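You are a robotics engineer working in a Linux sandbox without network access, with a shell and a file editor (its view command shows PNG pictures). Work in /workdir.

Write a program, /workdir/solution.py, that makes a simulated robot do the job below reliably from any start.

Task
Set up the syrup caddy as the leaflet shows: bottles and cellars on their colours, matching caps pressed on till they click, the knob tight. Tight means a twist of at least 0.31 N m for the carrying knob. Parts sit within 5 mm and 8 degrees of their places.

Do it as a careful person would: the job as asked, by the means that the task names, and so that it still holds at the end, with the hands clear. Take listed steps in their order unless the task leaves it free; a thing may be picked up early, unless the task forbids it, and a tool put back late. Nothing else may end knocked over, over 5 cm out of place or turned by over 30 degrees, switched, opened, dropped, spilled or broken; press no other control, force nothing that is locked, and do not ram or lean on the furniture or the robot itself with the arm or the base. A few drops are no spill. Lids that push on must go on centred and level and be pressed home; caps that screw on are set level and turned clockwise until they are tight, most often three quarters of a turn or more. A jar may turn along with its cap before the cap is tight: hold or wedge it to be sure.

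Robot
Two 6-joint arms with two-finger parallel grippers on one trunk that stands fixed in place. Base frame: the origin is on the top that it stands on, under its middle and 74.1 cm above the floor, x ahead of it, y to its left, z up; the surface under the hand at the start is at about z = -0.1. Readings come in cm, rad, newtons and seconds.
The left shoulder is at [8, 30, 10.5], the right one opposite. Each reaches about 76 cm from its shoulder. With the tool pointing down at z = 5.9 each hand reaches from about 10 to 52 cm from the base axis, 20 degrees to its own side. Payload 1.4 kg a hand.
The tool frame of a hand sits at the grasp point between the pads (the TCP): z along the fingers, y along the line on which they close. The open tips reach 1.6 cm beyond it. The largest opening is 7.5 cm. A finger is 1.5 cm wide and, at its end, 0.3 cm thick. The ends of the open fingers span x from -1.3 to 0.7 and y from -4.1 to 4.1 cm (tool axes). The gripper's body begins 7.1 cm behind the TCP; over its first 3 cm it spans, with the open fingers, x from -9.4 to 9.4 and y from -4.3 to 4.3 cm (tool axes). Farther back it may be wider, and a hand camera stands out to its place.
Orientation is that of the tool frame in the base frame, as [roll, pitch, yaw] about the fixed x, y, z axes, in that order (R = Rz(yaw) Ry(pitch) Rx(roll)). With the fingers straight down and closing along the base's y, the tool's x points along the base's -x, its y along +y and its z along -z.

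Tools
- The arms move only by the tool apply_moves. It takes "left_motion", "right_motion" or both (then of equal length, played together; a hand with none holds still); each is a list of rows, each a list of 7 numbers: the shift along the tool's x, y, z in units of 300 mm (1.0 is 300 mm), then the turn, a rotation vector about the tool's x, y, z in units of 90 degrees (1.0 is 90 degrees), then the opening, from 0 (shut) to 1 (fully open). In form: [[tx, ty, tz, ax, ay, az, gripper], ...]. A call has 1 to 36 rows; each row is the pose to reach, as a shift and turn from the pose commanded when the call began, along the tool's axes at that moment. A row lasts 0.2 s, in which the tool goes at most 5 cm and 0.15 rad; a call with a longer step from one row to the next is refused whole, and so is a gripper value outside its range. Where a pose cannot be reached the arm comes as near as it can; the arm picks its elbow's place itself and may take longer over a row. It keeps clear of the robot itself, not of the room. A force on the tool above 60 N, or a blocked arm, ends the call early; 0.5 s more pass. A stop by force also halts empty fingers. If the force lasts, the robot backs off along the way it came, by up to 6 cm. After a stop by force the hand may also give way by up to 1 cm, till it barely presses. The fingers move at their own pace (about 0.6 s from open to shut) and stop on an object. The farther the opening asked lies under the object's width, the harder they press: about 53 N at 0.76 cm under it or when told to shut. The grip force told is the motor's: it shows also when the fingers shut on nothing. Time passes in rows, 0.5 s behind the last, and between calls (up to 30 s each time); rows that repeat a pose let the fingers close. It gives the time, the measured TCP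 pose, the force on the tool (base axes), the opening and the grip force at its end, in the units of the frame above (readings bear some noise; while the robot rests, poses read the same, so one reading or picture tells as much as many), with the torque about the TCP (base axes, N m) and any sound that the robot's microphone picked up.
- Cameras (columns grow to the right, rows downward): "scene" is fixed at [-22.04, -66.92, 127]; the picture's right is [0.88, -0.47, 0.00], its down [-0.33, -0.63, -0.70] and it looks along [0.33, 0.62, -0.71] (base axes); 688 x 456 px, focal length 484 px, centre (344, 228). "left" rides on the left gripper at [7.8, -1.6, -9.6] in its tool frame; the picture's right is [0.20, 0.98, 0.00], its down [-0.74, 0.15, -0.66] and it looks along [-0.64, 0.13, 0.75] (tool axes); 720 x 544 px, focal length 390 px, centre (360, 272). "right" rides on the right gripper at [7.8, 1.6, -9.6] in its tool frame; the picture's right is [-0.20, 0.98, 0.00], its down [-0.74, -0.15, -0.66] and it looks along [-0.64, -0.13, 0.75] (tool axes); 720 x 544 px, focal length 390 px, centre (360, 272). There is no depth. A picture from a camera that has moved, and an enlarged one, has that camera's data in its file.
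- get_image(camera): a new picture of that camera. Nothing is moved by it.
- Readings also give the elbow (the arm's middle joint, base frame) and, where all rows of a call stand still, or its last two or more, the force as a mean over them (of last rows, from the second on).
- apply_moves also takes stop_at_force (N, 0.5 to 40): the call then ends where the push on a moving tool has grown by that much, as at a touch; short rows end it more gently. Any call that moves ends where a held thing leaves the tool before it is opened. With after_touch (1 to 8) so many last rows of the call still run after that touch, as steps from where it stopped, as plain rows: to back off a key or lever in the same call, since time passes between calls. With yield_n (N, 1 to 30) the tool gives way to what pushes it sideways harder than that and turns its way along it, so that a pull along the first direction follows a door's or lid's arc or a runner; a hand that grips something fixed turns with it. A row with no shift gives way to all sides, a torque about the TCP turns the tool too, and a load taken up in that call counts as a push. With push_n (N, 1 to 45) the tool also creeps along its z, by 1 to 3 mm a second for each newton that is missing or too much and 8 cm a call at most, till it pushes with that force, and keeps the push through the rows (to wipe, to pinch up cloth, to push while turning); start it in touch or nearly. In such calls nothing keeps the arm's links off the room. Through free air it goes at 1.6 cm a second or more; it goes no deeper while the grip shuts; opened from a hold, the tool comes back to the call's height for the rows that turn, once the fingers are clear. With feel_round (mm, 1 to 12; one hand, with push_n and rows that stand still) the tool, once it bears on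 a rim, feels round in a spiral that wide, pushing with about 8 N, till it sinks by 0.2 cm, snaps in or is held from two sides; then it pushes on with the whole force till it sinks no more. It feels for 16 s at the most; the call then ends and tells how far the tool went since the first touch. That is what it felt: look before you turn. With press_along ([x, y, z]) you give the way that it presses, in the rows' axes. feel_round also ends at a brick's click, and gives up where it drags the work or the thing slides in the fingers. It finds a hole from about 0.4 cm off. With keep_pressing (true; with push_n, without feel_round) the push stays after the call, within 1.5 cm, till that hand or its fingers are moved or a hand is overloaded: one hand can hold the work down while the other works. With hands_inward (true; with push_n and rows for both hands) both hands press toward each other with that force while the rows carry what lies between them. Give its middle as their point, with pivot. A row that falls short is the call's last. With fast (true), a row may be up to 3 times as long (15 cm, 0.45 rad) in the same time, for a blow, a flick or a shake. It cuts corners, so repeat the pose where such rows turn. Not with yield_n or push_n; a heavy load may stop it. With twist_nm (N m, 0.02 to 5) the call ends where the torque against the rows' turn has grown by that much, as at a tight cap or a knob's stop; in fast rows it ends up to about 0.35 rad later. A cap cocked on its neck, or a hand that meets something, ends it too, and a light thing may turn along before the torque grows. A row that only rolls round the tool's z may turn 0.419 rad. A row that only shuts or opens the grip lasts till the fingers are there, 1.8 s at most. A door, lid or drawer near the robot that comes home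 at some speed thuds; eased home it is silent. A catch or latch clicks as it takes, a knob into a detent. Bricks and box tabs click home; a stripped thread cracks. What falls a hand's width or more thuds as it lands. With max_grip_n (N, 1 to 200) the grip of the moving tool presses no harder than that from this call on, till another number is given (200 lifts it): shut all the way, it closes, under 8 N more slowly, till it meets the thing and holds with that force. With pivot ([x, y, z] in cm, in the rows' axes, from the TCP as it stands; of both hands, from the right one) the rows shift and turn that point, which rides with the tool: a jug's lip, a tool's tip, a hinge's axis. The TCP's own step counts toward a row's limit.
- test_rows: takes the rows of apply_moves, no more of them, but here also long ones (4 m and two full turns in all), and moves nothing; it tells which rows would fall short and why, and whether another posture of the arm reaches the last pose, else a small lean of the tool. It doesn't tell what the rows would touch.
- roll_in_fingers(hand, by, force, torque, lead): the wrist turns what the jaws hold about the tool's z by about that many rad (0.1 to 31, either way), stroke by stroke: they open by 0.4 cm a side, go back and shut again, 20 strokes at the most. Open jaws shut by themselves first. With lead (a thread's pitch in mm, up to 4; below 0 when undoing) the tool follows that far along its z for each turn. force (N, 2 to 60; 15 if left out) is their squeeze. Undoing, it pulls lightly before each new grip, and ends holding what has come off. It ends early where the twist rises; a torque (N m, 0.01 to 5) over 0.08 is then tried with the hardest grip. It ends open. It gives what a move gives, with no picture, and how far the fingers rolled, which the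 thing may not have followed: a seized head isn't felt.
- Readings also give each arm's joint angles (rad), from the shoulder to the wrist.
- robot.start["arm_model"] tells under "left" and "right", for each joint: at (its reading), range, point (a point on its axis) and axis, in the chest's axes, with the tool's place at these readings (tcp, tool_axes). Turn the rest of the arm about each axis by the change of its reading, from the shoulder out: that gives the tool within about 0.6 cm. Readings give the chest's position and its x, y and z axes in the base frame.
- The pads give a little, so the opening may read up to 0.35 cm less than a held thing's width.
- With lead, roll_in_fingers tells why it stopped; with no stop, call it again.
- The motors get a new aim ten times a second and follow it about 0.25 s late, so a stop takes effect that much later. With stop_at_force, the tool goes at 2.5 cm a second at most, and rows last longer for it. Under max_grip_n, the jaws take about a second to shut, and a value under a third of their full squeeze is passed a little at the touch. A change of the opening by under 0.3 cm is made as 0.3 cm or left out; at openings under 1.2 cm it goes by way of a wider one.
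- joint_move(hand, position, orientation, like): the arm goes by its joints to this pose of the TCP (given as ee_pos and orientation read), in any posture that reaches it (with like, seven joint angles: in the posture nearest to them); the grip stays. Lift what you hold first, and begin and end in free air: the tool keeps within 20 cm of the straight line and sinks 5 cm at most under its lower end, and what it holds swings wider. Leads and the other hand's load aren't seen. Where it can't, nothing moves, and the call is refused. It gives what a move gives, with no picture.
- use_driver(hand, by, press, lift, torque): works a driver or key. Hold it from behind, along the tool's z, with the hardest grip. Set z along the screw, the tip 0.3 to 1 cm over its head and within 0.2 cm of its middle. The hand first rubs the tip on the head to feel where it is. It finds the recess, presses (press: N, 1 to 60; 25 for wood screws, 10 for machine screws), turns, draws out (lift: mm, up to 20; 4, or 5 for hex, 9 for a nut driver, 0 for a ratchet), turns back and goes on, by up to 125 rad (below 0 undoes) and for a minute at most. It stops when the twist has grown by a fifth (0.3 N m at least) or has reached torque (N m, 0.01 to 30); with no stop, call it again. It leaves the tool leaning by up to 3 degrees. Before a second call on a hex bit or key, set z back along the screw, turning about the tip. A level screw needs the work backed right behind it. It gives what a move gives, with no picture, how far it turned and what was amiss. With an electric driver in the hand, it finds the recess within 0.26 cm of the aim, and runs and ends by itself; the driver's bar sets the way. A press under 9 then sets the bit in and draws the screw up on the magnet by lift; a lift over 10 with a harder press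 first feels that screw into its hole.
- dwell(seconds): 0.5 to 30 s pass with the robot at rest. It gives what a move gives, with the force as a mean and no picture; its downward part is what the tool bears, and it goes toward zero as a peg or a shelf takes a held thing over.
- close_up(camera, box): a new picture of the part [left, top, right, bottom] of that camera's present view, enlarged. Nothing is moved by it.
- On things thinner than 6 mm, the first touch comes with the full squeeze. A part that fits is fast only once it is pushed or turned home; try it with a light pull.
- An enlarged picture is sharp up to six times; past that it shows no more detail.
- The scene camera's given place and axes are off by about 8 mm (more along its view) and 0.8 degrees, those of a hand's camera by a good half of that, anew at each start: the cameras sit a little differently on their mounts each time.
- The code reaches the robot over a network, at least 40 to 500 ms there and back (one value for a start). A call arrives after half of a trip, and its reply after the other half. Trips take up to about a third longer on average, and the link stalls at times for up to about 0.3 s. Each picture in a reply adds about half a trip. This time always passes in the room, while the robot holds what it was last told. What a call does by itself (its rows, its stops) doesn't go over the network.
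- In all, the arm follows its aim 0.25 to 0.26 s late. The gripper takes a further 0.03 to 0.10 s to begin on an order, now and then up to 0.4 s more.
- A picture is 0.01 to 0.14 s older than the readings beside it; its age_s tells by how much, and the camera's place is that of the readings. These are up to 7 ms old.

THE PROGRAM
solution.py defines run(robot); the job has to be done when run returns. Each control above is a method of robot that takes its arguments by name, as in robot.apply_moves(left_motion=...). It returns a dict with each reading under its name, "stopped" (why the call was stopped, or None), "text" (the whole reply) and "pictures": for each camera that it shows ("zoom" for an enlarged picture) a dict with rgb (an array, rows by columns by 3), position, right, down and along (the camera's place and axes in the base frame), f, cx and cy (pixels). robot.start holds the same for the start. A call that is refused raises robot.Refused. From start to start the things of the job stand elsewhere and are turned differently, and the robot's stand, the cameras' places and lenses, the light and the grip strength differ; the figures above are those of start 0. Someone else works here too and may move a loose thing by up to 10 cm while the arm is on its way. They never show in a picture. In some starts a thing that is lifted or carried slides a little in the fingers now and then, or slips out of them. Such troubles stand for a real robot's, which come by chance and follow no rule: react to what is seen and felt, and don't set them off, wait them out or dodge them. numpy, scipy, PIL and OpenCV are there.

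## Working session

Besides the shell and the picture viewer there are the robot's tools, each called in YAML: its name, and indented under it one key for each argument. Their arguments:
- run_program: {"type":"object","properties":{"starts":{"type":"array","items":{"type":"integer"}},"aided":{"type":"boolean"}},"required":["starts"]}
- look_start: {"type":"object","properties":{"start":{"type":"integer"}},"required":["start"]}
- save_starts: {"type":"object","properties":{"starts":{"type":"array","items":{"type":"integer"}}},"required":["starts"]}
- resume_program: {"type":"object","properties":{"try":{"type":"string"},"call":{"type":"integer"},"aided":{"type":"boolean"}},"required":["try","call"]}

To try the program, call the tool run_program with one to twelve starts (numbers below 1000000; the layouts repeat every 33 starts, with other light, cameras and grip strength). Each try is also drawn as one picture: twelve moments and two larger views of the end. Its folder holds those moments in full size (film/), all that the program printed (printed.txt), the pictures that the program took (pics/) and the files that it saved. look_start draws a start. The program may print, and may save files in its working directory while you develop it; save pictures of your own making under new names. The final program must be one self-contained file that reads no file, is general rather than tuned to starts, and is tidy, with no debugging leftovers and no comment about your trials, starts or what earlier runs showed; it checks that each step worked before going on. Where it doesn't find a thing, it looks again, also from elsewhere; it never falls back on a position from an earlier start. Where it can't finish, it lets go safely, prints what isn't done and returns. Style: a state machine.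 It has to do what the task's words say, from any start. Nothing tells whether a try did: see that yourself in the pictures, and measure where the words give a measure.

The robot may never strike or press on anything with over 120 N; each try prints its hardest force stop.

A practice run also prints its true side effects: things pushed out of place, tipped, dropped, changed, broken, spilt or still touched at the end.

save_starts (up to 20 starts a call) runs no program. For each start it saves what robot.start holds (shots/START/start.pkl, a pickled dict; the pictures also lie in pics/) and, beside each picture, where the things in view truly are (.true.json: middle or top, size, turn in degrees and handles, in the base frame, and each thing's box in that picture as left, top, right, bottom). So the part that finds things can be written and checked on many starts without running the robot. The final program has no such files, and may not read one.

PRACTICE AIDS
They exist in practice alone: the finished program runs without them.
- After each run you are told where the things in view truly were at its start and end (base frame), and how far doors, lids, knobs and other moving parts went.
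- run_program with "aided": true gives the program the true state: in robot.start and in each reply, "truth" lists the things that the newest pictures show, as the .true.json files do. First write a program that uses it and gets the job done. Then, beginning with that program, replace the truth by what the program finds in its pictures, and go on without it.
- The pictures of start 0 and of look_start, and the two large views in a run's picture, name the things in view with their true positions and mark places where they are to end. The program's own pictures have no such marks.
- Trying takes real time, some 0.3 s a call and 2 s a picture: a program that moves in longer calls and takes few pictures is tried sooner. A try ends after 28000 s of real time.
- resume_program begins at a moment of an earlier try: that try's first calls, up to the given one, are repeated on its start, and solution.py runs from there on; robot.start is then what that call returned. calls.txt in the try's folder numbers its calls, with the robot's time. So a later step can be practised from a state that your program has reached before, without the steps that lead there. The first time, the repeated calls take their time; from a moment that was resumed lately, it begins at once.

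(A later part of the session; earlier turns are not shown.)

View /tmp/m25.png

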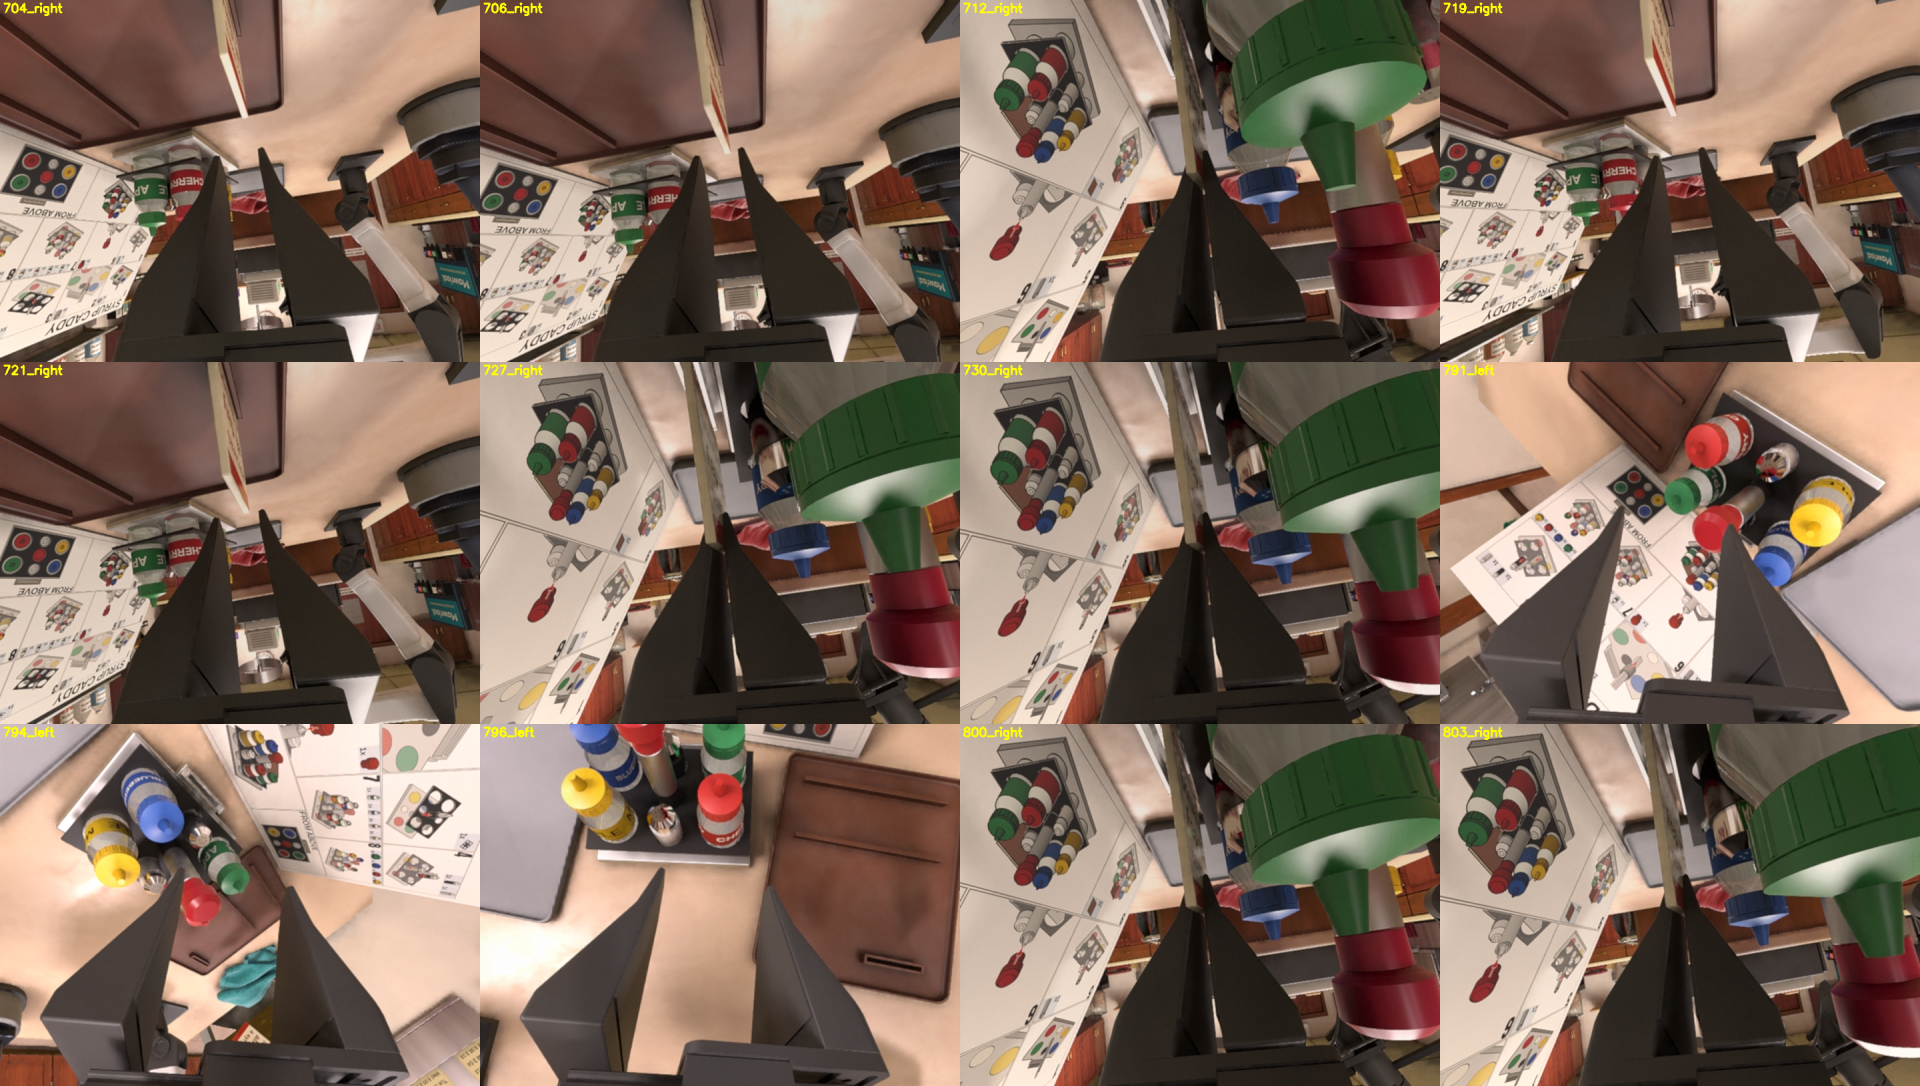

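```bash
cd /workdir/dev; cp ../solution.py /tmp/solution_final_062.py; cp -r /workdir/dev /tmp/dev_backup_13; cat devtools.py; cat mock.py; cat env.sh; python build.py dev; cd ..; for d in runs/05[39]_* runs/060_*; do f=$(ls $d/trace* 2>/dev/null | head -1); echo $d $(grep grasp $f | tail -1); done
```

```text
# development aids (not part of the final program)
import pickle, time as _time, builtins, io, base64, zlib, copy, sys, os
import numpy as np, cv2
np.set_printoptions(precision=2, suppress=True, linewidth=220)
_LOG=[]; _T0=_time.time(); _STATE={'t':0,'calls':0,'n':0,'truth':{},'file':None,'live':False}
def _fmt(a):
    if isinstance(a,(float,np.floating)): return '%.2f'%a
    return str(a)
def trace(*a):
    line='[%d|%.0f|%.0f] '%(_STATE['calls'],_STATE['t'],_time.process_time())+' '.join(map(_fmt,a))
    if _STATE['live']:
        with open('trace.txt','a') as f: f.write(line+'\n')
    else: print(line)
def heard(arm):
    r=arm.reply; _STATE['t']=r['t']
    extra=[l for l in r['text'].split('\n') if l.strip() and not l.startswith(('left_','right_','chest','t:','stops so far','left joints allow','right joints allow'))]
    if extra: trace('   heard',extra)
def keep(arm,picture):
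    _STATE['n']+=1
    d=dict(hand=arm.hand,aim=arm.aim,width=arm.width(),pic=dict(picture,rgb=cv2.imencode('.png',picture['rgb'])[1]),truth=copy.deepcopy(_STATE['truth']),
           load=arm.load and arm.load.name,load_pose=arm.load_pose,errors=arm.model.errors.copy(),mount=arm.model.mount)
    pickle.dump(d,open('shot_%03d.pkl'%_STATE['n'],'wb')); trace('shot',_STATE['n'],arm.hand)
NAMES={'caddy':'syrup caddy base','yellow bottle':'maple syrup bottle','red bottle':'cherry syrup bottle','blue bottle':'blueberry syrup bottle','green bottle':'apple syrup bottle',
 'white cellar':'small salt cellar','black cellar':'small pepper cellar','guide plate':'guide plate','short spacer':'short spacer','long spacer':'long spacer','sign':'hotcake sign','knob':'carrying knob',
 **{c+' cap':c+' pour cap' for c in('yellow','red','blue','green')}}
def true_of(name):
    t=_STATE['truth'].get(NAMES[name])
    if not t: return None
    p=np.array(t['centre'][:2]+[t['foot_top_z'][0]],float)
    if name=='caddy':
        a=np.radians(t['yaw']); p[:2]-=0.8*np.array([-np.sin(a),np.cos(a)])
    return np.r_[p,t['yaw'],t['tilt']]
class Counting:
    def __init__(self,robot):
        self._r=robot; self.start=robot.start; self.Refused=robot.Refused; _STATE['live']=True; self._note(robot.start)
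    def _note(self,r):
        for t in r.get('truth') or []:
            if 'size' in t: _STATE['truth'][t['name']]=t
    def __getattr__(self,name):
        if name.startswith('_'): raise AttributeError(name)
        def call(**kw):
            _STATE['calls']+=1; r=getattr(self._r,name)(**kw); self._note(r); return r
        return call
class _Pickler(pickle.Pickler):
    def persistent_id(self,o):
        if isinstance(o,Counting): return ('robot',)
        if isinstance(o,type) and _G.get(o.__name__) is o and o.__module__==_G['Job'].__module__: return ('class',o.__name__)
        if type(o).__name__=='View': return ('view',o.f,tuple(o.centre))
        if type(o).__name__=='Step': return ('step',o.name)
        if type(o).__name__=='Shape': return ('shape',self.shapes[id(o)])
def checkpoint(job,label):
    b=io.BytesIO(); p=_Pickler(b); p.shapes={id(t.shape):n for n,t in job.scene.things.items()}
    for arm in job.arms: arm.reply={k:v for k,v in arm.reply.items() if k!='pictures'}
    if label=='next_step':
        for s in job.scene.calibration.shots: s.view=None
    p.dump((job,label,dict(_STATE))); open('ckpt_%04d.pkl'%_STATE['calls'],'wb').write(b.getvalue()); trace('=====',label,job.step and job.step.name)
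    if label in('survey','report'):
        import resource; trace('memory',resource.getrusage(0).ru_maxrss/1024)
def restore(data,robot,g):
    class R: start=None
    shapes={t.name:t.shape for t in g['make_things']()}
    class U(pickle.Unpickler):
        def persistent_load(self,i):
            if i[0]=='robot': return robot
            if i[0]=='class': return g[i[1]]
            if i[0]=='view': return g['View'](dict(rgb=np.zeros((544,720,3),np.uint8),f=i[1],cx=i[2][0]+.5,cy=i[2][1]+.5))
            if i[0]=='step': return next(s for s in g['STEPS'] if s.name==i[1])
            return shapes[i[1]]
    def _set(self,d):
        if 'pose' in d: d['place']=d.pop('pose'); d['carrier']=None
        self.__dict__.update(d)
    g['Landmark'].__setstate__=_set
    job,label,state=U(io.BytesIO(data)).load(); state.pop('live'); _STATE.update(state)
    for t in job.scene.things.values(): t.wobble=2.5 if t.name=='sign' else .5
    job.planner.__dict__.setdefault('barred',{a:[] for a in job.arms})
    if not hasattr(job.planner,'yard'):
        import collections; job.planner.yard=None
        if not hasattr(job.planner,'stands'): job.planner.stands=collections.defaultdict(list); job.planner.trays={}
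        if job.planner.footprints: job.planner.fence()
    if job.grasp: job.grasp.__dict__.setdefault('tried',[])
    return job,label
_G=globals()
for _n in('trace','heard','keep','true_of','checkpoint'): setattr(builtins,_n,globals()[_n])
"""Offline helpers: a kinematic stand-in for the robot, and loading of saved shots."""
import devtools,builtins,pickle,glob,time
builtins.STOP='-'
from p7_job import *
import p7_job
from common import *
from devtools import NAMES
builtins.checkpoint=lambda job,label: None
class Mock:
    class Refused(Exception): pass
    def __init__(s,n):
        s.start=start(n); s.cmd={h:read_pose(s.start,h) for h in HANDS}; s.r={k:v for k,v in s.start.items() if k!='pictures'}; s.r['text']=''; s.rows=0; s.calls=0
        s.mount={h:inverse(s.cmd[h])@camera_pose(s.start['pictures'][h]) for h in HANDS}; s.held={h:0 for h in HANDS}
    def reply(s):
        for h in HANDS:
            s.r[h+'_ee_pos']=s.cmd[h][:3,3].tolist(); s.r[h+'_orientation']=Rotation.from_matrix(s.cmd[h][:3,:3]).as_euler('xyz').tolist()
        s.calls+=1; s.r['t']=s.rows*.2+s.calls*.65; return dict(s.r)
    def apply_moves(s,**kw):
        for h in HANDS:
            if h+'_motion' in kw:
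                R=np.array(kw[h+'_motion']); assert 1<=len(R)<=36; T=s.cmd[h]@from_vector(R[:,:6]*Arm.ROW_UNITS); A=np.concatenate([s.cmd[h][None],T]); D=to_vector(inverse(A[:-1])@A[1:])
                assert np.linalg.norm(D[:,:3],axis=1).max()<5 and np.linalg.norm(D[:,3:],axis=1).max()<.15,(np.linalg.norm(D[:,3:],axis=1).max())
                s.cmd[h]=T[-1]; s.rows+=len(R); s.r[h+'_gripper_width']=max(R[-1,6]*7.5,s.held[h])
        return s.reply()
    def joint_move(s,hand,position,orientation,like): 
        s.cmd[hand]=read_pose({hand+'_ee_pos':position,hand+'_orientation':orientation},hand); return s.reply()
    def get_image(s,camera):
        C=s.cmd[camera]@s.mount[camera]
        return {'pictures':{camera:dict(s.start['pictures'][camera],position=C[:3,3],right=C[:3,0],down=C[:3,1],along=C[:3,2])}}
def oracle(job,n):
    devtools._STATE['truth']=truth(n)
    for name,t in job.scene.things.items():
        p=true_of(name)
        if p is not None: t.rests_at(shift(p[0],p[1],t.rest)@turn(2,p[3]*DEG),.1,1)
def rundir(run):
    a,_,b=str(run).partition(':'); return glob.glob('/workdir/runs/%03d_start%s'%(int(a),b or '*'))[0]
def load_job(run,call):
    return devtools.restore(open('%s/ckpt_%04d.pkl'%(rundir(run),call),'rb').read(),None,vars(p7_job))
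def load_raw(run,n):
    d=pickle.load(open('%s/shot_%03d.pkl'%(rundir(run),n),'rb')); d['pic']['rgb']=cv2.imdecode(d['pic']['rgb'],1); return d
def load_shot(run,n,scene):
    d=load_raw(run,n); s=Shot(d['pic'],scene.calibration.models[d['hand']],d['aim'],d['width']); s.raw=d; devtools._STATE['truth']=d['truth']; return s
def draw(shot,items,scale=2,blockers=None):
    im=cv2.resize(shot.view.rgb[...,::-1].copy(),None,fx=scale,fy=scale,interpolation=cv2.INTER_CUBIC)
    for shape,pose,col,bl in items:
        rows=shot.view.outline(shape,pose,bl)
        for u in (shot.view.project(apply(pose,rows[:,:3]))+.5)*scale-.5: cv2.circle(im,tuple(np.round(u*16).astype(int)),18,col,-1,cv2.LINE_AA,4)
    return im
def draw_scene(shot,scene,scale=2,extra=()):
    U=inverse(shot.camera()@shot.slip)
    return draw(shot,[(t.shape,U@t.pose,(255,0,255),scene.blockers(shot,[t],[(e[0],e[1],0) for e in extra])) for t in scene.resting()]+[(e[0],e[1],(0,255,255),[shot.own_hand()]) for e in extra],scale)
cd /tmp/o; export OMP_NUM_THREADS=1 OPENBLAS_NUM_THREADS=1 PYTHONPATH=/workdir/dev:$PYTHONPATH
2581 lines
runs/053_start201 [623|1171|167] grasp right rank 0 score -0.49 tilt 8 take -0.10 set -0.36 slide 0.0 False
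runs/053_start202 [620|1112|178] grasp right rank 0 score -0.43 tilt 8 take -0.07 set -0.33 slide 0.0 False
runs/053_start204 [689|1376|172] grasp right rank 0 score -0.56 tilt 12 take -0.12 set -0.40 slide 0.0 False
runs/053_start205 [624|1379|182] grasp right rank 0 score -0.50 tilt 8 take -0.08 set -0.38 slide 0.0 False
runs/053_start207 [635|1419|172] grasp right rank 0 score -0.74 tilt 12 take -0.12 set -0.58 slide 0.0 False
runs/053_start210 [644|1353|167] grasp right rank 0 score -0.54 tilt 12 take -0.11 set -0.39 slide 0.0 False
runs/053_start212 [649|1337|189] grasp right rank 0 score -0.46 tilt 8 take -0.08 set -0.34 slide 0.0 False
runs/053_start217 [638|1288|166] grasp right rank 0 score -0.53 tilt 8 take -0.09 set -0.40 slide 0.0 False
runs/053_start231 [119|282|86] grasp left rank 0 score -0.56 tilt 4 take -0.00 set -0.46 slide 0.0 False
runs/053_start236 [607|1347|172] grasp right rank 0 score -0.39 tilt 8 take -0.10 set -0.26 slide 0.0 False
runs/053_start242 [646|1179|168] grasp right rank 0 score -0.92 tilt 20 take -0.17 set -0.57 slide 0.0 False
runs/053_start247 [625|1299|161] grasp right rank 0 score -1.14 tilt 24 take -0.19 set -0.69 slide 0.0 False
runs/059_start232 [639|1185|115] grasp left rank 0 score -1.78 tilt 32 take -0.81 set -0.58 slide 0.0 False
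runs/059_start233 [628|1234|108] grasp right rank 0 score -1.15 tilt 24 take -0.19 set -0.71 slide 0.0 False
runs/059_start235 [632|1218|121] grasp right rank 0 score -0.39 tilt 8 take -0.07 set -0.28 slide 0.0 False
runs/059_start237 [647|1204|111] grasp right rank 0 score -0.58 tilt 12 take -0.12 set -0.42 slide 0.0 False
runs/059_start238 [635|1152|118] grasp right rank 0 score -0.48 tilt 8 take -0.08 set -0.37 slide 0.0 False
runs/059_start239 [633|1189|111] grasp right rank 0 score -1.34 tilt 32 take -0.23 set -0.71 slide 0.0 False
runs/059_start240 [616|1148|112] grasp right rank 0 score -0.76 tilt 12 take -0.12 set -0.60 slide 0.0 False
runs/059_start243 [731|1376|125] grasp right rank 0 score -0.59 tilt 12 take -0.10 set -0.45 slide 0.0 False
runs/059_start244 [624|1157|116] grasp right rank 0 score -0.39 tilt 12 take -0.12 set -0.24 slide 0.0 False
runs/059_start246 [635|1302|110] grasp right rank 1 score -1.93 tilt 36 take -0.26 set -0.71 slide 0.0 False
runs/059_start248 [631|1137|115] grasp right rank 0 score -0.41 tilt 12 take -0.12 set -0.26 slide 0.0 False
runs/059_start249 [624|1147|199] grasp right rank 0 score -0.36 tilt 12 take -0.06 set -0.26 slide 0.0 False
runs/060_start264 [628|1176|102] grasp right rank 0 score -0.43 tilt 8 take -0.10 set -0.29 slide 0.0 False
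runs/060_start267 [607|1069|101] grasp right rank 0 score -0.54 tilt 8 take -0.09 set -0.41 slide 0.0 False
runs/060_start269 [613|1251|100] grasp right rank 0 score -0.45 tilt 8 take -0.10 set -0.31 slide 0.0 False
runs/060_start273 [601|1064|99] grasp right rank 0 score -0.63 tilt 12 take -0.12 set -0.47 slide 0.0 False
runs/060_start274 [641|1154|102] grasp right rank 0 score -0.45 tilt 8 take -0.09 set -0.33 slide 0.0 False
runs/060_start275 [711|1422|103] grasp right rank 0 score -0.88 tilt 20 take -0.17 set -0.54 slide 0.0 False
runs/060_start276 [637|1245|102] grasp right rank 0 score -0.56 tilt 12 take -0.10 set -0.42 slide 0.0 False
runs/060_start278 [653|1259|139] grasp right rank 0 score -0.42 tilt 8 take -0.08 set -0.31 slide 0.0 False
runs/060_start280 [639|1186|100] grasp right rank 0 score -1.18 tilt 24 take -0.19 set -0.74 slide 0.0 False
runs/060_start282 [725|1308|182] grasp right rank 0 score -0.36 tilt 8 take -0.05 set -0.28 slide 0.0 False
runs/060_start283 [626|1133|100] grasp right rank 0 score -0.42 tilt 8 take -0.09 set -0.29 slide 0.0 False
```

run_program:
  starts: [25,58]
  aided: true

```text
start 25: the program ran to its end; ended at 1986 s after 1037 calls; force stops 0; side effects: none; picture: runs/063_start25/film.png
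truly, at the start (base frame, cm): syrup caddy base middle [39.9, 3.1, 6.3], turned -82.0 degrees; maple syrup bottle middle [45.4, 19.4, 4.3], turned -91.0 degrees; cherry syrup bottle middle [45.6, 33.3, 4.3], turned -91.0 degrees; blueberry syrup bottle middle [45.5, 26.4, 4.3], turned -91.0 degrees; apple syrup bottle middle [39.3, 29.9, 4.3], turned -91.0 degrees; small salt cellar middle [25.9, 36.2, 3.2], turned 174.0 degrees; small pepper cellar middle [26.5, 22.6, 3.2], turned -91.0 degrees; guide plate middle [42.4, -21.4, 2.0], turned -91.0 degrees; short spacer middle [26.1, -12.1, 0.8], turned -93.0 degrees; long spacer middle [29.4, -23.9, 2.5], turned -96.0 degrees; hotcake sign middle [25.0, -25.6, 3.2], turned -91.0 degrees; yellow pour cap middle [33.6, 33.5, 1.1], turned -91.0 degrees; red pour cap middle [33.4, 19.5, 1.1], turned -91.0 degrees; blue pour cap middle [33.5, 26.5, 1.1], turned -91.0 degrees; green pour cap middle [39.4, 17.2, 1.1], turned 91.0 degrees; grey drying tray middle [36.5, 26.5, -0.4], turned -91.0 degrees
truly, at the end (base frame, cm): syrup caddy base middle [39.9, 3.0, 6.3], turned -83.0 degrees; maple syrup bottle middle [35.3, 8.5, 5.1], turned -113.0 degrees; cherry syrup bottle middle [36.8, -3.3, 5.1], turned 162.0 degrees; blueberry syrup bottle middle [41.3, 9.1, 5.1], turned 6.0 degrees; apple syrup bottle middle [42.8, -2.7, 5.1], turned -127.0 degrees; small salt cellar middle [35.2, 2.3, 4.0], turned 24.0 degrees; small pepper cellar middle [42.9, 3.4, 4.0], turned -53.0 degrees; guide plate middle [39.1, 2.9, 4.5], turned -83.0 degrees; long spacer middle [39.1, 2.8, 9.1], turned -59.0 degrees; hotcake sign middle [46.8, 3.9, 4.0], turned 98.0 degrees; yellow pour cap middle [35.3, 8.5, 10.3], turned -144.0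 degrees; red pour cap middle [36.8, -3.3, 10.3], turned 149.0 degrees; blue pour cap middle [41.3, 9.1, 10.3], turned -38.0 degrees; green pour cap middle [42.8, -2.7, 10.3], turned 129.0 degrees; carrying knob middle [39.1, 2.9, 14.1], turned 44.0 degrees; teal t-shirt middle [27.4, -47.6, 1.3], its own corners (two of the hem, then the upper outer ends) [[25.2, -42.5, -0.6], [28.0, -48.0, -0.8], [21.2, -50.7, -0.8], [39.0, -43.4, -0.8]], the middle of its top edge [30.9, -52.2, -0.7], 22% lying open
pick: things are not where they were
pick: things are not where they were
The knob is tight: 0.58 N m.
line_up: the green bottle cannot reach its seat as it is held
line_up: the sign cannot reach its seat as it is held
pick: things are not where they were
line_up: the sign cannot reach its seat as it is held
insert: the sign does not go in
insert: the sign does not go in
The caddy is set up.

start 58: the program ran to its end; ended at 1748 s after 817 calls; force stops 0; side effects: none; picture: runs/063_start58/film.png
truly, at the start (base frame, cm): syrup caddy base middle [39.9, 3.1, 6.3], turned -82.0 degrees; maple syrup bottle middle [45.4, 19.4, 4.3], turned -91.0 degrees; cherry syrup bottle middle [45.6, 33.3, 4.3], turned -91.0 degrees; blueberry syrup bottle middle [45.5, 26.3, 4.3], turned -91.0 degrees; apple syrup bottle middle [39.3, 29.9, 4.3], turned -91.0 degrees; small salt cellar middle [25.9, 36.2, 3.2], turned 174.0 degrees; small pepper cellar middle [26.5, 22.6, 3.2], turned -91.0 degrees; guide plate middle [42.4, -21.4, 2.0], turned -91.0 degrees; short spacer middle [26.1, -12.1, 0.8], turned -93.0 degrees; long spacer middle [29.4, -23.9, 2.5], turned -96.0 degrees; hotcake sign middle [25.0, -25.6, 3.2], turned -91.0 degrees; yellow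 pour cap middle [33.6, 33.5, 1.1], turned -91.0 degrees; red pour cap middle [33.4, 19.5, 1.1], turned -91.0 degrees; blue pour cap middle [33.5, 26.5, 1.1], turned -91.0 degrees; green pour cap middle [39.4, 17.2, 1.1], turned 91.0 degrees; carrying knob middle [29.3, -30.2, 1.4], turned -26.0 degrees
truly, at the end (base frame, cm): syrup caddy base middle [39.9, 2.6, 6.3], turned -85.0 degrees; maple syrup bottle middle [35.3, 8.3, 5.1], turned -115.0 degrees; cherry syrup bottle middle [36.6, -3.6, 5.1], turned -4.0 degrees; blueberry syrup bottle middle [41.5, 8.6, 5.1], turned -93.0 degrees; apple syrup bottle middle [42.4, -3.0, 5.1], turned -131.0 degrees; small salt cellar middle [35.2, 2.2, 4.0], turned 21.0 degrees; small pepper cellar middle [42.9, 2.8, 4.0], turned -59.0 degrees; guide plate middle [39.0, 2.6, 4.5], turned -85.0 degrees; long spacer middle [38.9, 2.5, 9.1], turned -62.0 degrees; hotcake sign middle [28.8, -23.9, 3.2], turned -149.0 degrees; yellow pour cap middle [35.3, 8.3, 10.3], turned -146.0 degrees; red pour cap middle [36.6, -3.6, 10.3], turned -78.0 degrees; blue pour cap middle [41.5, 8.6, 10.3], turned -40.0 degrees; green pour cap middle [42.4, -3.0, 10.3], turned 126.0 degrees; carrying knob middle [39.1, 2.5, 14.1], turned 41.0 degrees; teal t-shirt middle [27.4, -47.6, 1.3], its own corners (two of the hem, then the upper outer ends) [[25.2, -42.5, -0.6], [28.0, -48.0, -0.8], [21.2, -50.7, -0.8], [39.0, -43.4, -0.8]], the middle of its top edge [30.9, -52.2, -0.7], 22% lying open
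The knob is tight: 0.50 N m.
line_up: the sign cannot reach its seat as it is held
line_up: the sign cannot reach its seat as it is held
pick: things are not where they were
pick: the fingers did not get the sign
line_up: the sign cannot reach its seat as it is held
pick: things are not where they were
line_up: the sign cannot reach its seat as it is held
pick: no hand can take the sign to its place
pick: no hand can take the sign to its place
Not done: the sign is not in its place.
```

```bash
cd /workdir/runs; for s in 25 58; do echo == $s; grep -n "grasp " 063_start$s/trace.txt | cut -c1-140; done; n=$(grep -n "===== pick sign" 063_start25/trace.txt | head -1 | cut -d: -f1); tail -n +$n 063_start25/trace.txt | grep -v -E "settle|shot|  at |memory" | cut -c1-210 | head -110
```

```text
== 25
75:[58|154|36] grasp right rank 1 score -1.95 tilt 20 take -0.46 set -0.81 slide 5.7 False
97:[71|199|41] grasp left rank 0 score -1.43 tilt 36 take -0.30 set -0.66 slide 5.7 False
114:[83|234|45] grasp right rank 0 score -1.62 tilt 20 take -0.65 set -0.79 slide 5.7 False
154:[106|275|48] grasp right rank 0 score -0.74 tilt 24 take -0.01 set -0.48 slide 2.6 False
190:[127|311|52] grasp left rank 0 score -1.14 tilt 12 take -0.01 set -1.09 slide 0.0 False
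226:[148|347|55] grasp left rank 0 score -0.52 tilt 0 take -0.01 set -0.33 slide 0.0 False
263:[170|384|59] grasp right rank 0 score -0.76 tilt 24 take -0.22 set -0.29 slide 0.0 False
299:[193|425|62] grasp right rank 0 score -0.81 tilt 24 take -0.25 set -0.32 slide 0.0 False
448:[476|938|74] grasp left rank 1 score -1.64 tilt 20 take -0.01 set -0.95 slide 0.0 False
476:[494|977|78] grasp left rank 0 score -0.52 tilt 8 take -0.13 set -0.36 slide 0.0 False
508:[512|1009|82] grasp left rank 0 score -0.57 tilt 16 take -0.03 set -0.43 slide 0.0 False
541:[531|1042|86] grasp left rank 0 score -0.57 tilt 36 take -0.01 set -0.10 slide 0.0 False
574:[550|1076|90] grasp left rank 0 score -1.72 tilt 20 take -0.01 set -1.53 slide 0.0 False
606:[567|1105|95] grasp left rank 0 score -1.11 tilt 24 take -0.55 set -0.31 slide 0.0 False
645:[591|1146|101] grasp left rank 0 score -0.70 tilt 12 take -0.34 set -0.32 slide 0.0 False
684:[613|1183|107] grasp left rank 0 score -1.07 tilt 16 take -0.47 set -0.49 slide 0.0 False
724:[638|1228|112] grasp left rank 0 score -0.55 tilt 12 take -0.34 set -0.17 slide 0.0 False
762:[660|1266|117] grasp right rank 1 score -1.90 tilt 36 take -0.25 set -0.68 slide 0.0 False
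788:[676|1301|121] grasp right rank 1 score -4.05 tilt 40 take -0.95 set -2.06 slide 0.0 False
823:[694|1362|156] grasp right rank 0 score -0.64 tilt 93 take -0.18 set -0.45 slide 0.0 [ 32.88 -26.69]
837:[706|1396|158] grasp right rank 0 score -1.89 tilt -48 take -1.48 set -0.41 slide 0.0 [ 30.27 -24.  ]
851:[719|1424|159] grasp right rank 1 score -4.67 tilt -20 take -0.31 set -1.93 slide 0.0 False
870:[732|1455|162] grasp right rank 1 score -4.96 tilt 40 take -1.63 set -2.30 slide 0.0 False
== 58
73:[59|160|38] grasp right rank 1 score -1.93 tilt 24 take -0.45 set -0.73 slide 5.7 False
113:[82|225|41] grasp right rank 0 score -0.74 tilt 24 take -0.01 set -0.48 slide 2.6 False
150:[103|260|44] grasp left rank 0 score -1.14 tilt 12 take -0.01 set -1.10 slide 0.0 False
186:[125|299|47] grasp left rank 0 score -0.52 tilt 0 take -0.01 set -0.33 slide 0.0 False
220:[143|331|50] grasp right rank 0 score -0.77 tilt 24 take -0.23 set -0.29 slide 0.0 False
255:[165|369|53] grasp right rank 0 score -0.81 tilt 24 take -0.25 set -0.31 slide 0.0 False
402:[447|882|66] grasp left rank 0 score -1.62 tilt 20 take -0.01 set -1.43 slide 0.0 False
435:[468|922|70] grasp left rank 0 score -0.45 tilt -4 take -0.10 set -0.10 slide 0.0 False
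467:[486|955|74] grasp left rank 0 score -0.83 tilt -4 take -0.08 set -0.50 slide 0.0 False
500:[505|992|79] grasp left rank 0 score -0.57 tilt 36 take -0.01 set -0.09 slide 0.0 False
532:[522|1024|84] grasp left rank 0 score -1.12 tilt 24 take -0.54 set -0.33 slide 0.0 False
575:[549|1076|89] grasp left rank 0 score -0.72 tilt 12 take -0.35 set -0.33 slide 0.0 False
618:[577|1124|95] grasp left rank 0 score -1.09 tilt 16 take -0.47 set -0.52 slide 0.0 False
661:[605|1178|100] grasp left rank 0 score -0.56 tilt 12 take -0.35 set -0.17 slide 0.0 False
704:[633|1227|105] grasp right rank 0 score -1.27 tilt 32 take -0.23 set -0.64 slide 0.0 False
727:[648|1262|108] grasp right rank 1 score -2.39 tilt 36 take -0.49 set -0.94 slide 0.0 False
755:[671|1326|125] grasp right rank 0 score -3.14 tilt 32 take -1.17 set -1.58 slide 0.0 False
778:[688|1381|152] grasp right rank 0 score -1.27 tilt 62 take -0.46 set -0.81 slide 0.0 [ 29.41 -23.97]
816:[712|1459|193] grasp right rank 0 score -1.06 tilt 94 take -0.49 set -0.56 slide 0.0 [26.75  4.  ]
831:[724|1499|195] grasp left rank 0 score -1.21 tilt 63 take -0.79 set -0.42 slide 0.0 [ 29.41 -23.97]
845:[739|1535|197] grasp right rank 1 score -3.78 tilt 32 take -1.17 set -1.72 slide 0.0 False
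874:[765|1612|215] grasp right rank 0 score -4.78 tilt 32 take -1.93 set -2.46 slide 0.0 False
901:[783|1670|243] grasp right rank 0 score -2.85 tilt -62 take -0.71 set -2.14 slide 0.0 [ 29.41 -23.97]
914:[794|1695|245] grasp right rank 1 score -5.47 tilt 32 take -2.05 set -2.53 slide 0.0 False
[660|1266|116] ===== pick sign
[660|1266|117] grasp right rank 1 score -1.90 tilt 36 take -0.25 set -0.68 slide 0.0 False
[663|1276|117] hover (65, 0.9538461538461539) [-0.11  0.   -0.02 -0.   -0.   -0.  ]
[663|1276|117] review [('green cap', 80, 0.51)] 240 0.66
[665|1278|118] hover (77, 0.8181818181818182) [-0.08 -0.02 -0.03  0.   -0.   -0.  ]
[665|1278|118] review [('green cap', 51, 0.55)] 183 0.67
[668|1283|118] gripped 0.32 0.40 32.80 [ 0.03  0.13 -0.04]
[669|1285|118] ===== line_up sign
[671|1289|118] in hand (46, 0.8, array([-0.04, -0.03,  0.  ,  0.57,  0.03, -0.39])) (43, 0.77, array([ 0.  , -0.04,  0.02,  0.26,  0.57, -0.2 ])) [ 45.6   3.8   2.8 -82.    0. ]
[671|1289|119] follow (349, 0.11, array([-0.02,  0.01,  0.03,  0.03, -0.08, -0.02])) (369, 0.66, array([0.03, 1.06, 0.06, 0.06, 0.49, 0.49]))
[671|1289|119] SLID
[671|1289|119] review [] 272 0.76
[671|1289|119] TROUBLE line_up the sign cannot reach its seat as it is held [ 45.6   3.8   2.8 -82.    0. ]
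[671|1289|119] ===== recover sign
[672|1292|119] ===== survey sign
[672|1292|119] ===== set_down sign
[672|1292|119] landing 0 2.75 2.75 [ 24.99 -25.62   0.44]
[676|1301|120] ===== next_step sign
[676|1301|120] ===== pick sign
[676|1301|121] grasp right rank 1 score -4.05 tilt 40 take -0.95 set -2.06 slide 0.0 False
[678|1303|121] renewed guide plate [-0.39 -0.9  -0.1 ] 0.78
[678|1303|121] renewed red bottle [-0.41 -0.72 -0.09] 0.72
[678|1303|121] renewed green bottle [-0.33 -0.52 -0.13] 0.60
[678|1303|121] hover (59, 0.13559322033898305) [-0.    0.02 -0.   -0.   -0.   -0.  ]
[678|1303|121] review [('red cap', 51, 0.43), ('green cap', 90, 0.29), ('sign', 59, 0.14)] 307 0.53
[678|1303|121] TROUBLE pick things are not where they were [ 28.3 -25.6  -0.5 -91.  101. ]
[678|1303|121] ===== recover sign
[680|1306|121] ===== survey sign
[680|1306|121] rank sign 1 []
[687|1323|124] find sign [(0.23, [11.2, -31.5]), (0.31, [36.0, -7.8]), (0.31, [9.5, -32.1]), (0.0, [39.1, -7.0]), (0.0, [41.2, -5.8]), (0.19, [38.0, -8.6]), (0.0, [48.1, -9.6]), (0.24, [13.0, -30.8]), (0.0, [39
[687|1323|124] askew 0.21 [  9.84 -31.97   0.14] 14.06 [ 28.3 -25.6  -0.5 -91.  101. ]
[687|1323|124] over sign [(0.0, [0.0, 0.0, 0.0], 0), (0.0, [0.0, 0.0, 0.0], 8), (0.0, [0.0, 0.0, 0.0], 8), (0.0, [0.0, 0.0, 0.0], 16)]
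[687|1323|143] rank sign 1 [(0.83, [32.1, -25.8, 0.5], [-1.0, 0.0, 0.2]), (0.83, [32.0, -25.8, 0.4], [-1.0, 0.0, 0.2]), (0.83, [32.0, -25.8, 0.4], [-1.0, 0.0, 0.2]), (0.83, [32.0, -25.8, 0.4], [-1.0, 0.0, 0.2])
[694|1362|145] renewed yellow cap [-0.42 -0.83 -0.02] 0.76
[694|1362|145] renewed green cap [-0.61 -0.65 -0.08] 0.70
[694|1362|145] renewed green bottle [-0.41 -0.66 -0.13] 0.59
[694|1362|145] renewed knob [-0.52 -0.8   0.1 ] 0.68
[694|1362|149] rank sign 2 [(0.88, [32.0, -25.7, 0.4], [-1.0, 0.0, 0.2]), (0.88, [32.0, -25.7, 0.4], [-1.0, 0.0, 0.2]), (0.88, [32.0, -25.7, 0.4], [-1.0, 0.0, 0.2]), (0.88, [32.0, -25.7, 0.4], [-1.0, 0.0, 0.2])
[694|1362|149] reads [1388.   1764.51]
[694|1362|149] reads [2477.27 3474.85]
[694|1362|149] reads [3467.19 5107.75]
[694|1362|150] ===== next_step sign
[694|1362|150] ===== pick sign
[694|1362|156] grasp right rank 0 score -0.64 tilt 93 take -0.18 set -0.45 slide 0.0 [ 32.88 -26.69]
[696|1376|156] hover (66, 0.9545454545454546) [-0.02  0.05  0.04 -0.   -0.   -0.  ]
[696|1376|156] review [] 0 0
[698|1379|157] hover (65, 0.9230769230769231) [-0.02  0.05  0.03 -0.   -0.    0.  ]
[698|1379|157] review [] 0 0
[701|1384|157] gripped 5.92 6.00 26.80 [-0.16 -0.02 -0.17]
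[702|1387|157] ===== set_down sign
[702|1387|157] landing 0 1.89 1.89 [ 32.88 -26.69   0.6 ]
[706|1396|157] ===== next_step sign
[706|1396|157] ===== pick sign
[706|1396|158] grasp right rank 0 score -1.89 tilt -48 take -1.48 set -0.41 slide 0.0 [ 30.27 -24.  ]
[709|1404|158] hover False [0. 0. 0. 0. 0. 0.]
[709|1404|158] review [] 0 0
[711|1407|158] hover (70, 0.7571428571428571) [-0.   -0.01 -0.    0.    0.    0.  ]
[711|1407|158] review [] 0 0
[714|1413|158] gripped 5.90 6.00 31.50 [0.17 0.16 0.01]
[715|1415|158] ===== set_down sign
[715|1415|159] landing 0 2.56 2.56 [ 30.27 -24.     0.4 ]
[719|1424|159] ===== next_step sign
[719|1424|159] ===== pick sign
[719|1424|159] grasp right rank 1 score -4.67 tilt -20 take -0.31 set -1.93 slide 0.0 False
[721|1429|159] hover (72, 0.8333333333333334) [-0.   -0.    0.01 -0.   -0.   -0.  ]
[721|1429|159] review [] 0 0
[724|1435|159] gripped 0.32 0.40 32.40 [-0.07  0.08 -0.11]
[725|1436|160] ===== line_up sign
[727|1442|160] in hand (42, 0.9, array([-0.01, -0.04,  0.  , -0.31,  0.05, -0.2 ])) (42, 0.9, array([-0.01, -0.03, -0.02, -0.3 ,  0.05, -0.26])) [ 46.5   3.7   2.6 -82.    1. ]
[727|1442|161] follow (654, 0.15, array([ 0.07,  0.03, -0.02, -0.07,  0.07,  0.14])) (665, 0.55, array([ 0.26,  0.33, -0.01,  0.53, -0.05, -0.2 ]))
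[727|1442|161] SLID
[727|1442|161] review [('yellow bottle', 36, 0.37)] 588 0.81
[727|1442|161] TROUBLE line_up the sign cannot reach its seat as it is held [ 46.5   3.7   2.6 -82.    1. ]
[727|1442|162] ===== recover sign
[728|1444|162] ===== set_down sign
[728|1444|162] landing 6 -0.10 -96.37 [ 30.22 -24.01   0.42]
[732|1455|162] ===== next_step sign
[732|1455|162] ===== pick sign
[732|1455|162] grasp right rank 1 score -4.96 tilt 40 take -1.63 set -2.30 slide 0.0 False
[734|1459|163] hover (64, 0.953125) [-0.  0. -0.  0. -0.  0.]
[734|1459|163] review [] 0 0
[736|1461|163] hover (75, 0.8933333333333333) [ 0.  0.  0. -0. -0. -0.]
[736|1461|163] review [] 0 0
[739|1466|163] gripped 0.32 0.40 32.80 [-0.05  0.05 -0.21]
[740|1468|163] ===== line_up sign
[742|1472|163] in hand (41, 0.76, array([ 0.02, -0.04, -0.12,  0.01,  0.59, -0.21])) (38, 0.82, array([ 0.  , -0.06, -0.03, -0.34,  2.53, -0.04])) [46.8  3.5  2.8 98.   1. ]
[742|1472|164] follow (343, 0.71, array([-0.09, -0.11,  0.04, -0.21, -0.03,  0.06])) (351, 0.68, array([-0.12, -0.12,  0.05, -0.15, -0.17, -0.09]))
[742|1472|164] renewed green cap [0.42 0.44 0.07] 0.80
[742|1472|164] review [] 269 0.75
[744|1475|164] in hand (41, 0.8, array([-0.01,  0.  , -0.  ,  0.04,  0.09, -0.01])) (41, 0.8, array([-0.01,  0.  ,  0.  ,  0.04,  0.13, -0.01])) [46.6  4.1  2.4 98.   1. ]
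[744|1475|165] follow (297, 0.82, array([ 0.06,  0.08,  0.06, -0.06,  0.02, -0.12])) (298, 0.8, array([ 0.06,  0.09,  0.06, -0.06,  0.01, -0.11]))
[744|1475|165] review [] 237 0.70
[744|1475|165] ===== insert sign
[744|1475|165] corner -1 -5.80 0.65
[748|1483|165] peck [ 0.05 -0.37] [-0.    0.13  0.81] [-0.08  0.19 -0.08] [1.2 0.3 3.9]
[752|1490|165] peck [ 0.   -0.33] [-0.14  0.08  0.05] [-0.1   0.02 -0.03] [ 1.5 -0.6  3.7]
[756|1496|165] peck [ 0.06 -0.46] [-0.03 -0.03  0.13] [-0.07  0.06 -0.08] [0.8 0.9 3. ]
[760|1502|165] peck [ 0.12 -0.28] [-0.02  0.12  0.26] [-0.1   0.06 -0.08] [1.3 0.8 4. ]
[764|1509|165] peck [-0.08 -0.39] [-0.11  0.05  0.12] [-0.14 -0.02 -0.09] [1.5 0.9 3.2]
[768|1515|165] peck [ 0.17 -0.45] [-0.12  0.04  0.12] [-0.07  0.14 -0.05] [2.7 0.8 3.1]
[772|1522|165] peck [ 0.01 -0.22] [ 0.05 -0.06  0.5 ] [-0.05  0.08 -0.1 ] [ 2.6 -0.6  6. ]
[776|1528|166] peck [-0.03 -0.52] [0.07 0.01 0.11] [-0.05  0.11 -0.09] [0.6 0.1 2.3]
[780|1534|166] peck [ 0.22 -0.31] [-0.08  0.15  0.37] [-0.07  0.05 -0.11] [0.4 0.5 3.6]
[784|1541|166] peck [-0.13 -0.3 ] [-0.12 -0.09 -0.  ] [-0.07  0.09 -0.05] [ 1.5 -0.8  3. ]
[788|1547|166] peck [ 0.14 -0.55] [-0.04 -0.09  0.12] [ 0.13  0.05 -0.08] [ 1.2 -0.9  1.3]
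[792|1553|166] peck [ 0.11 -0.17] [0.09 0.07 0.6 ] [-0.23  0.11 -0.08] [ 1.3 -0.2  3.9]
[796|1560|166] peck [-0.14 -0.48] [ 0.16  0.06 -0.03] [-0.08  0.01 -0.08] [1.7 0.3 2.1]
[800|1566|166] peck [ 0.28 -0.42] [-0.07  0.01  0.23] [-0.15 -0.   -0.11] [1.7 0.7 3.8]
[804|1573|166] peck [-0.09 -0.17] [-0.27  0.24  0.19] [ 0.04  0.09 -0.09] [-1.2 -0.8  1.6]
[808|1579|166] peck [ 0.02 -0.61] [ 0.13 -0.12  0.6 ] [ 0.09  0.07 -0.11] [ 1.2 -0.5  4.2]
```

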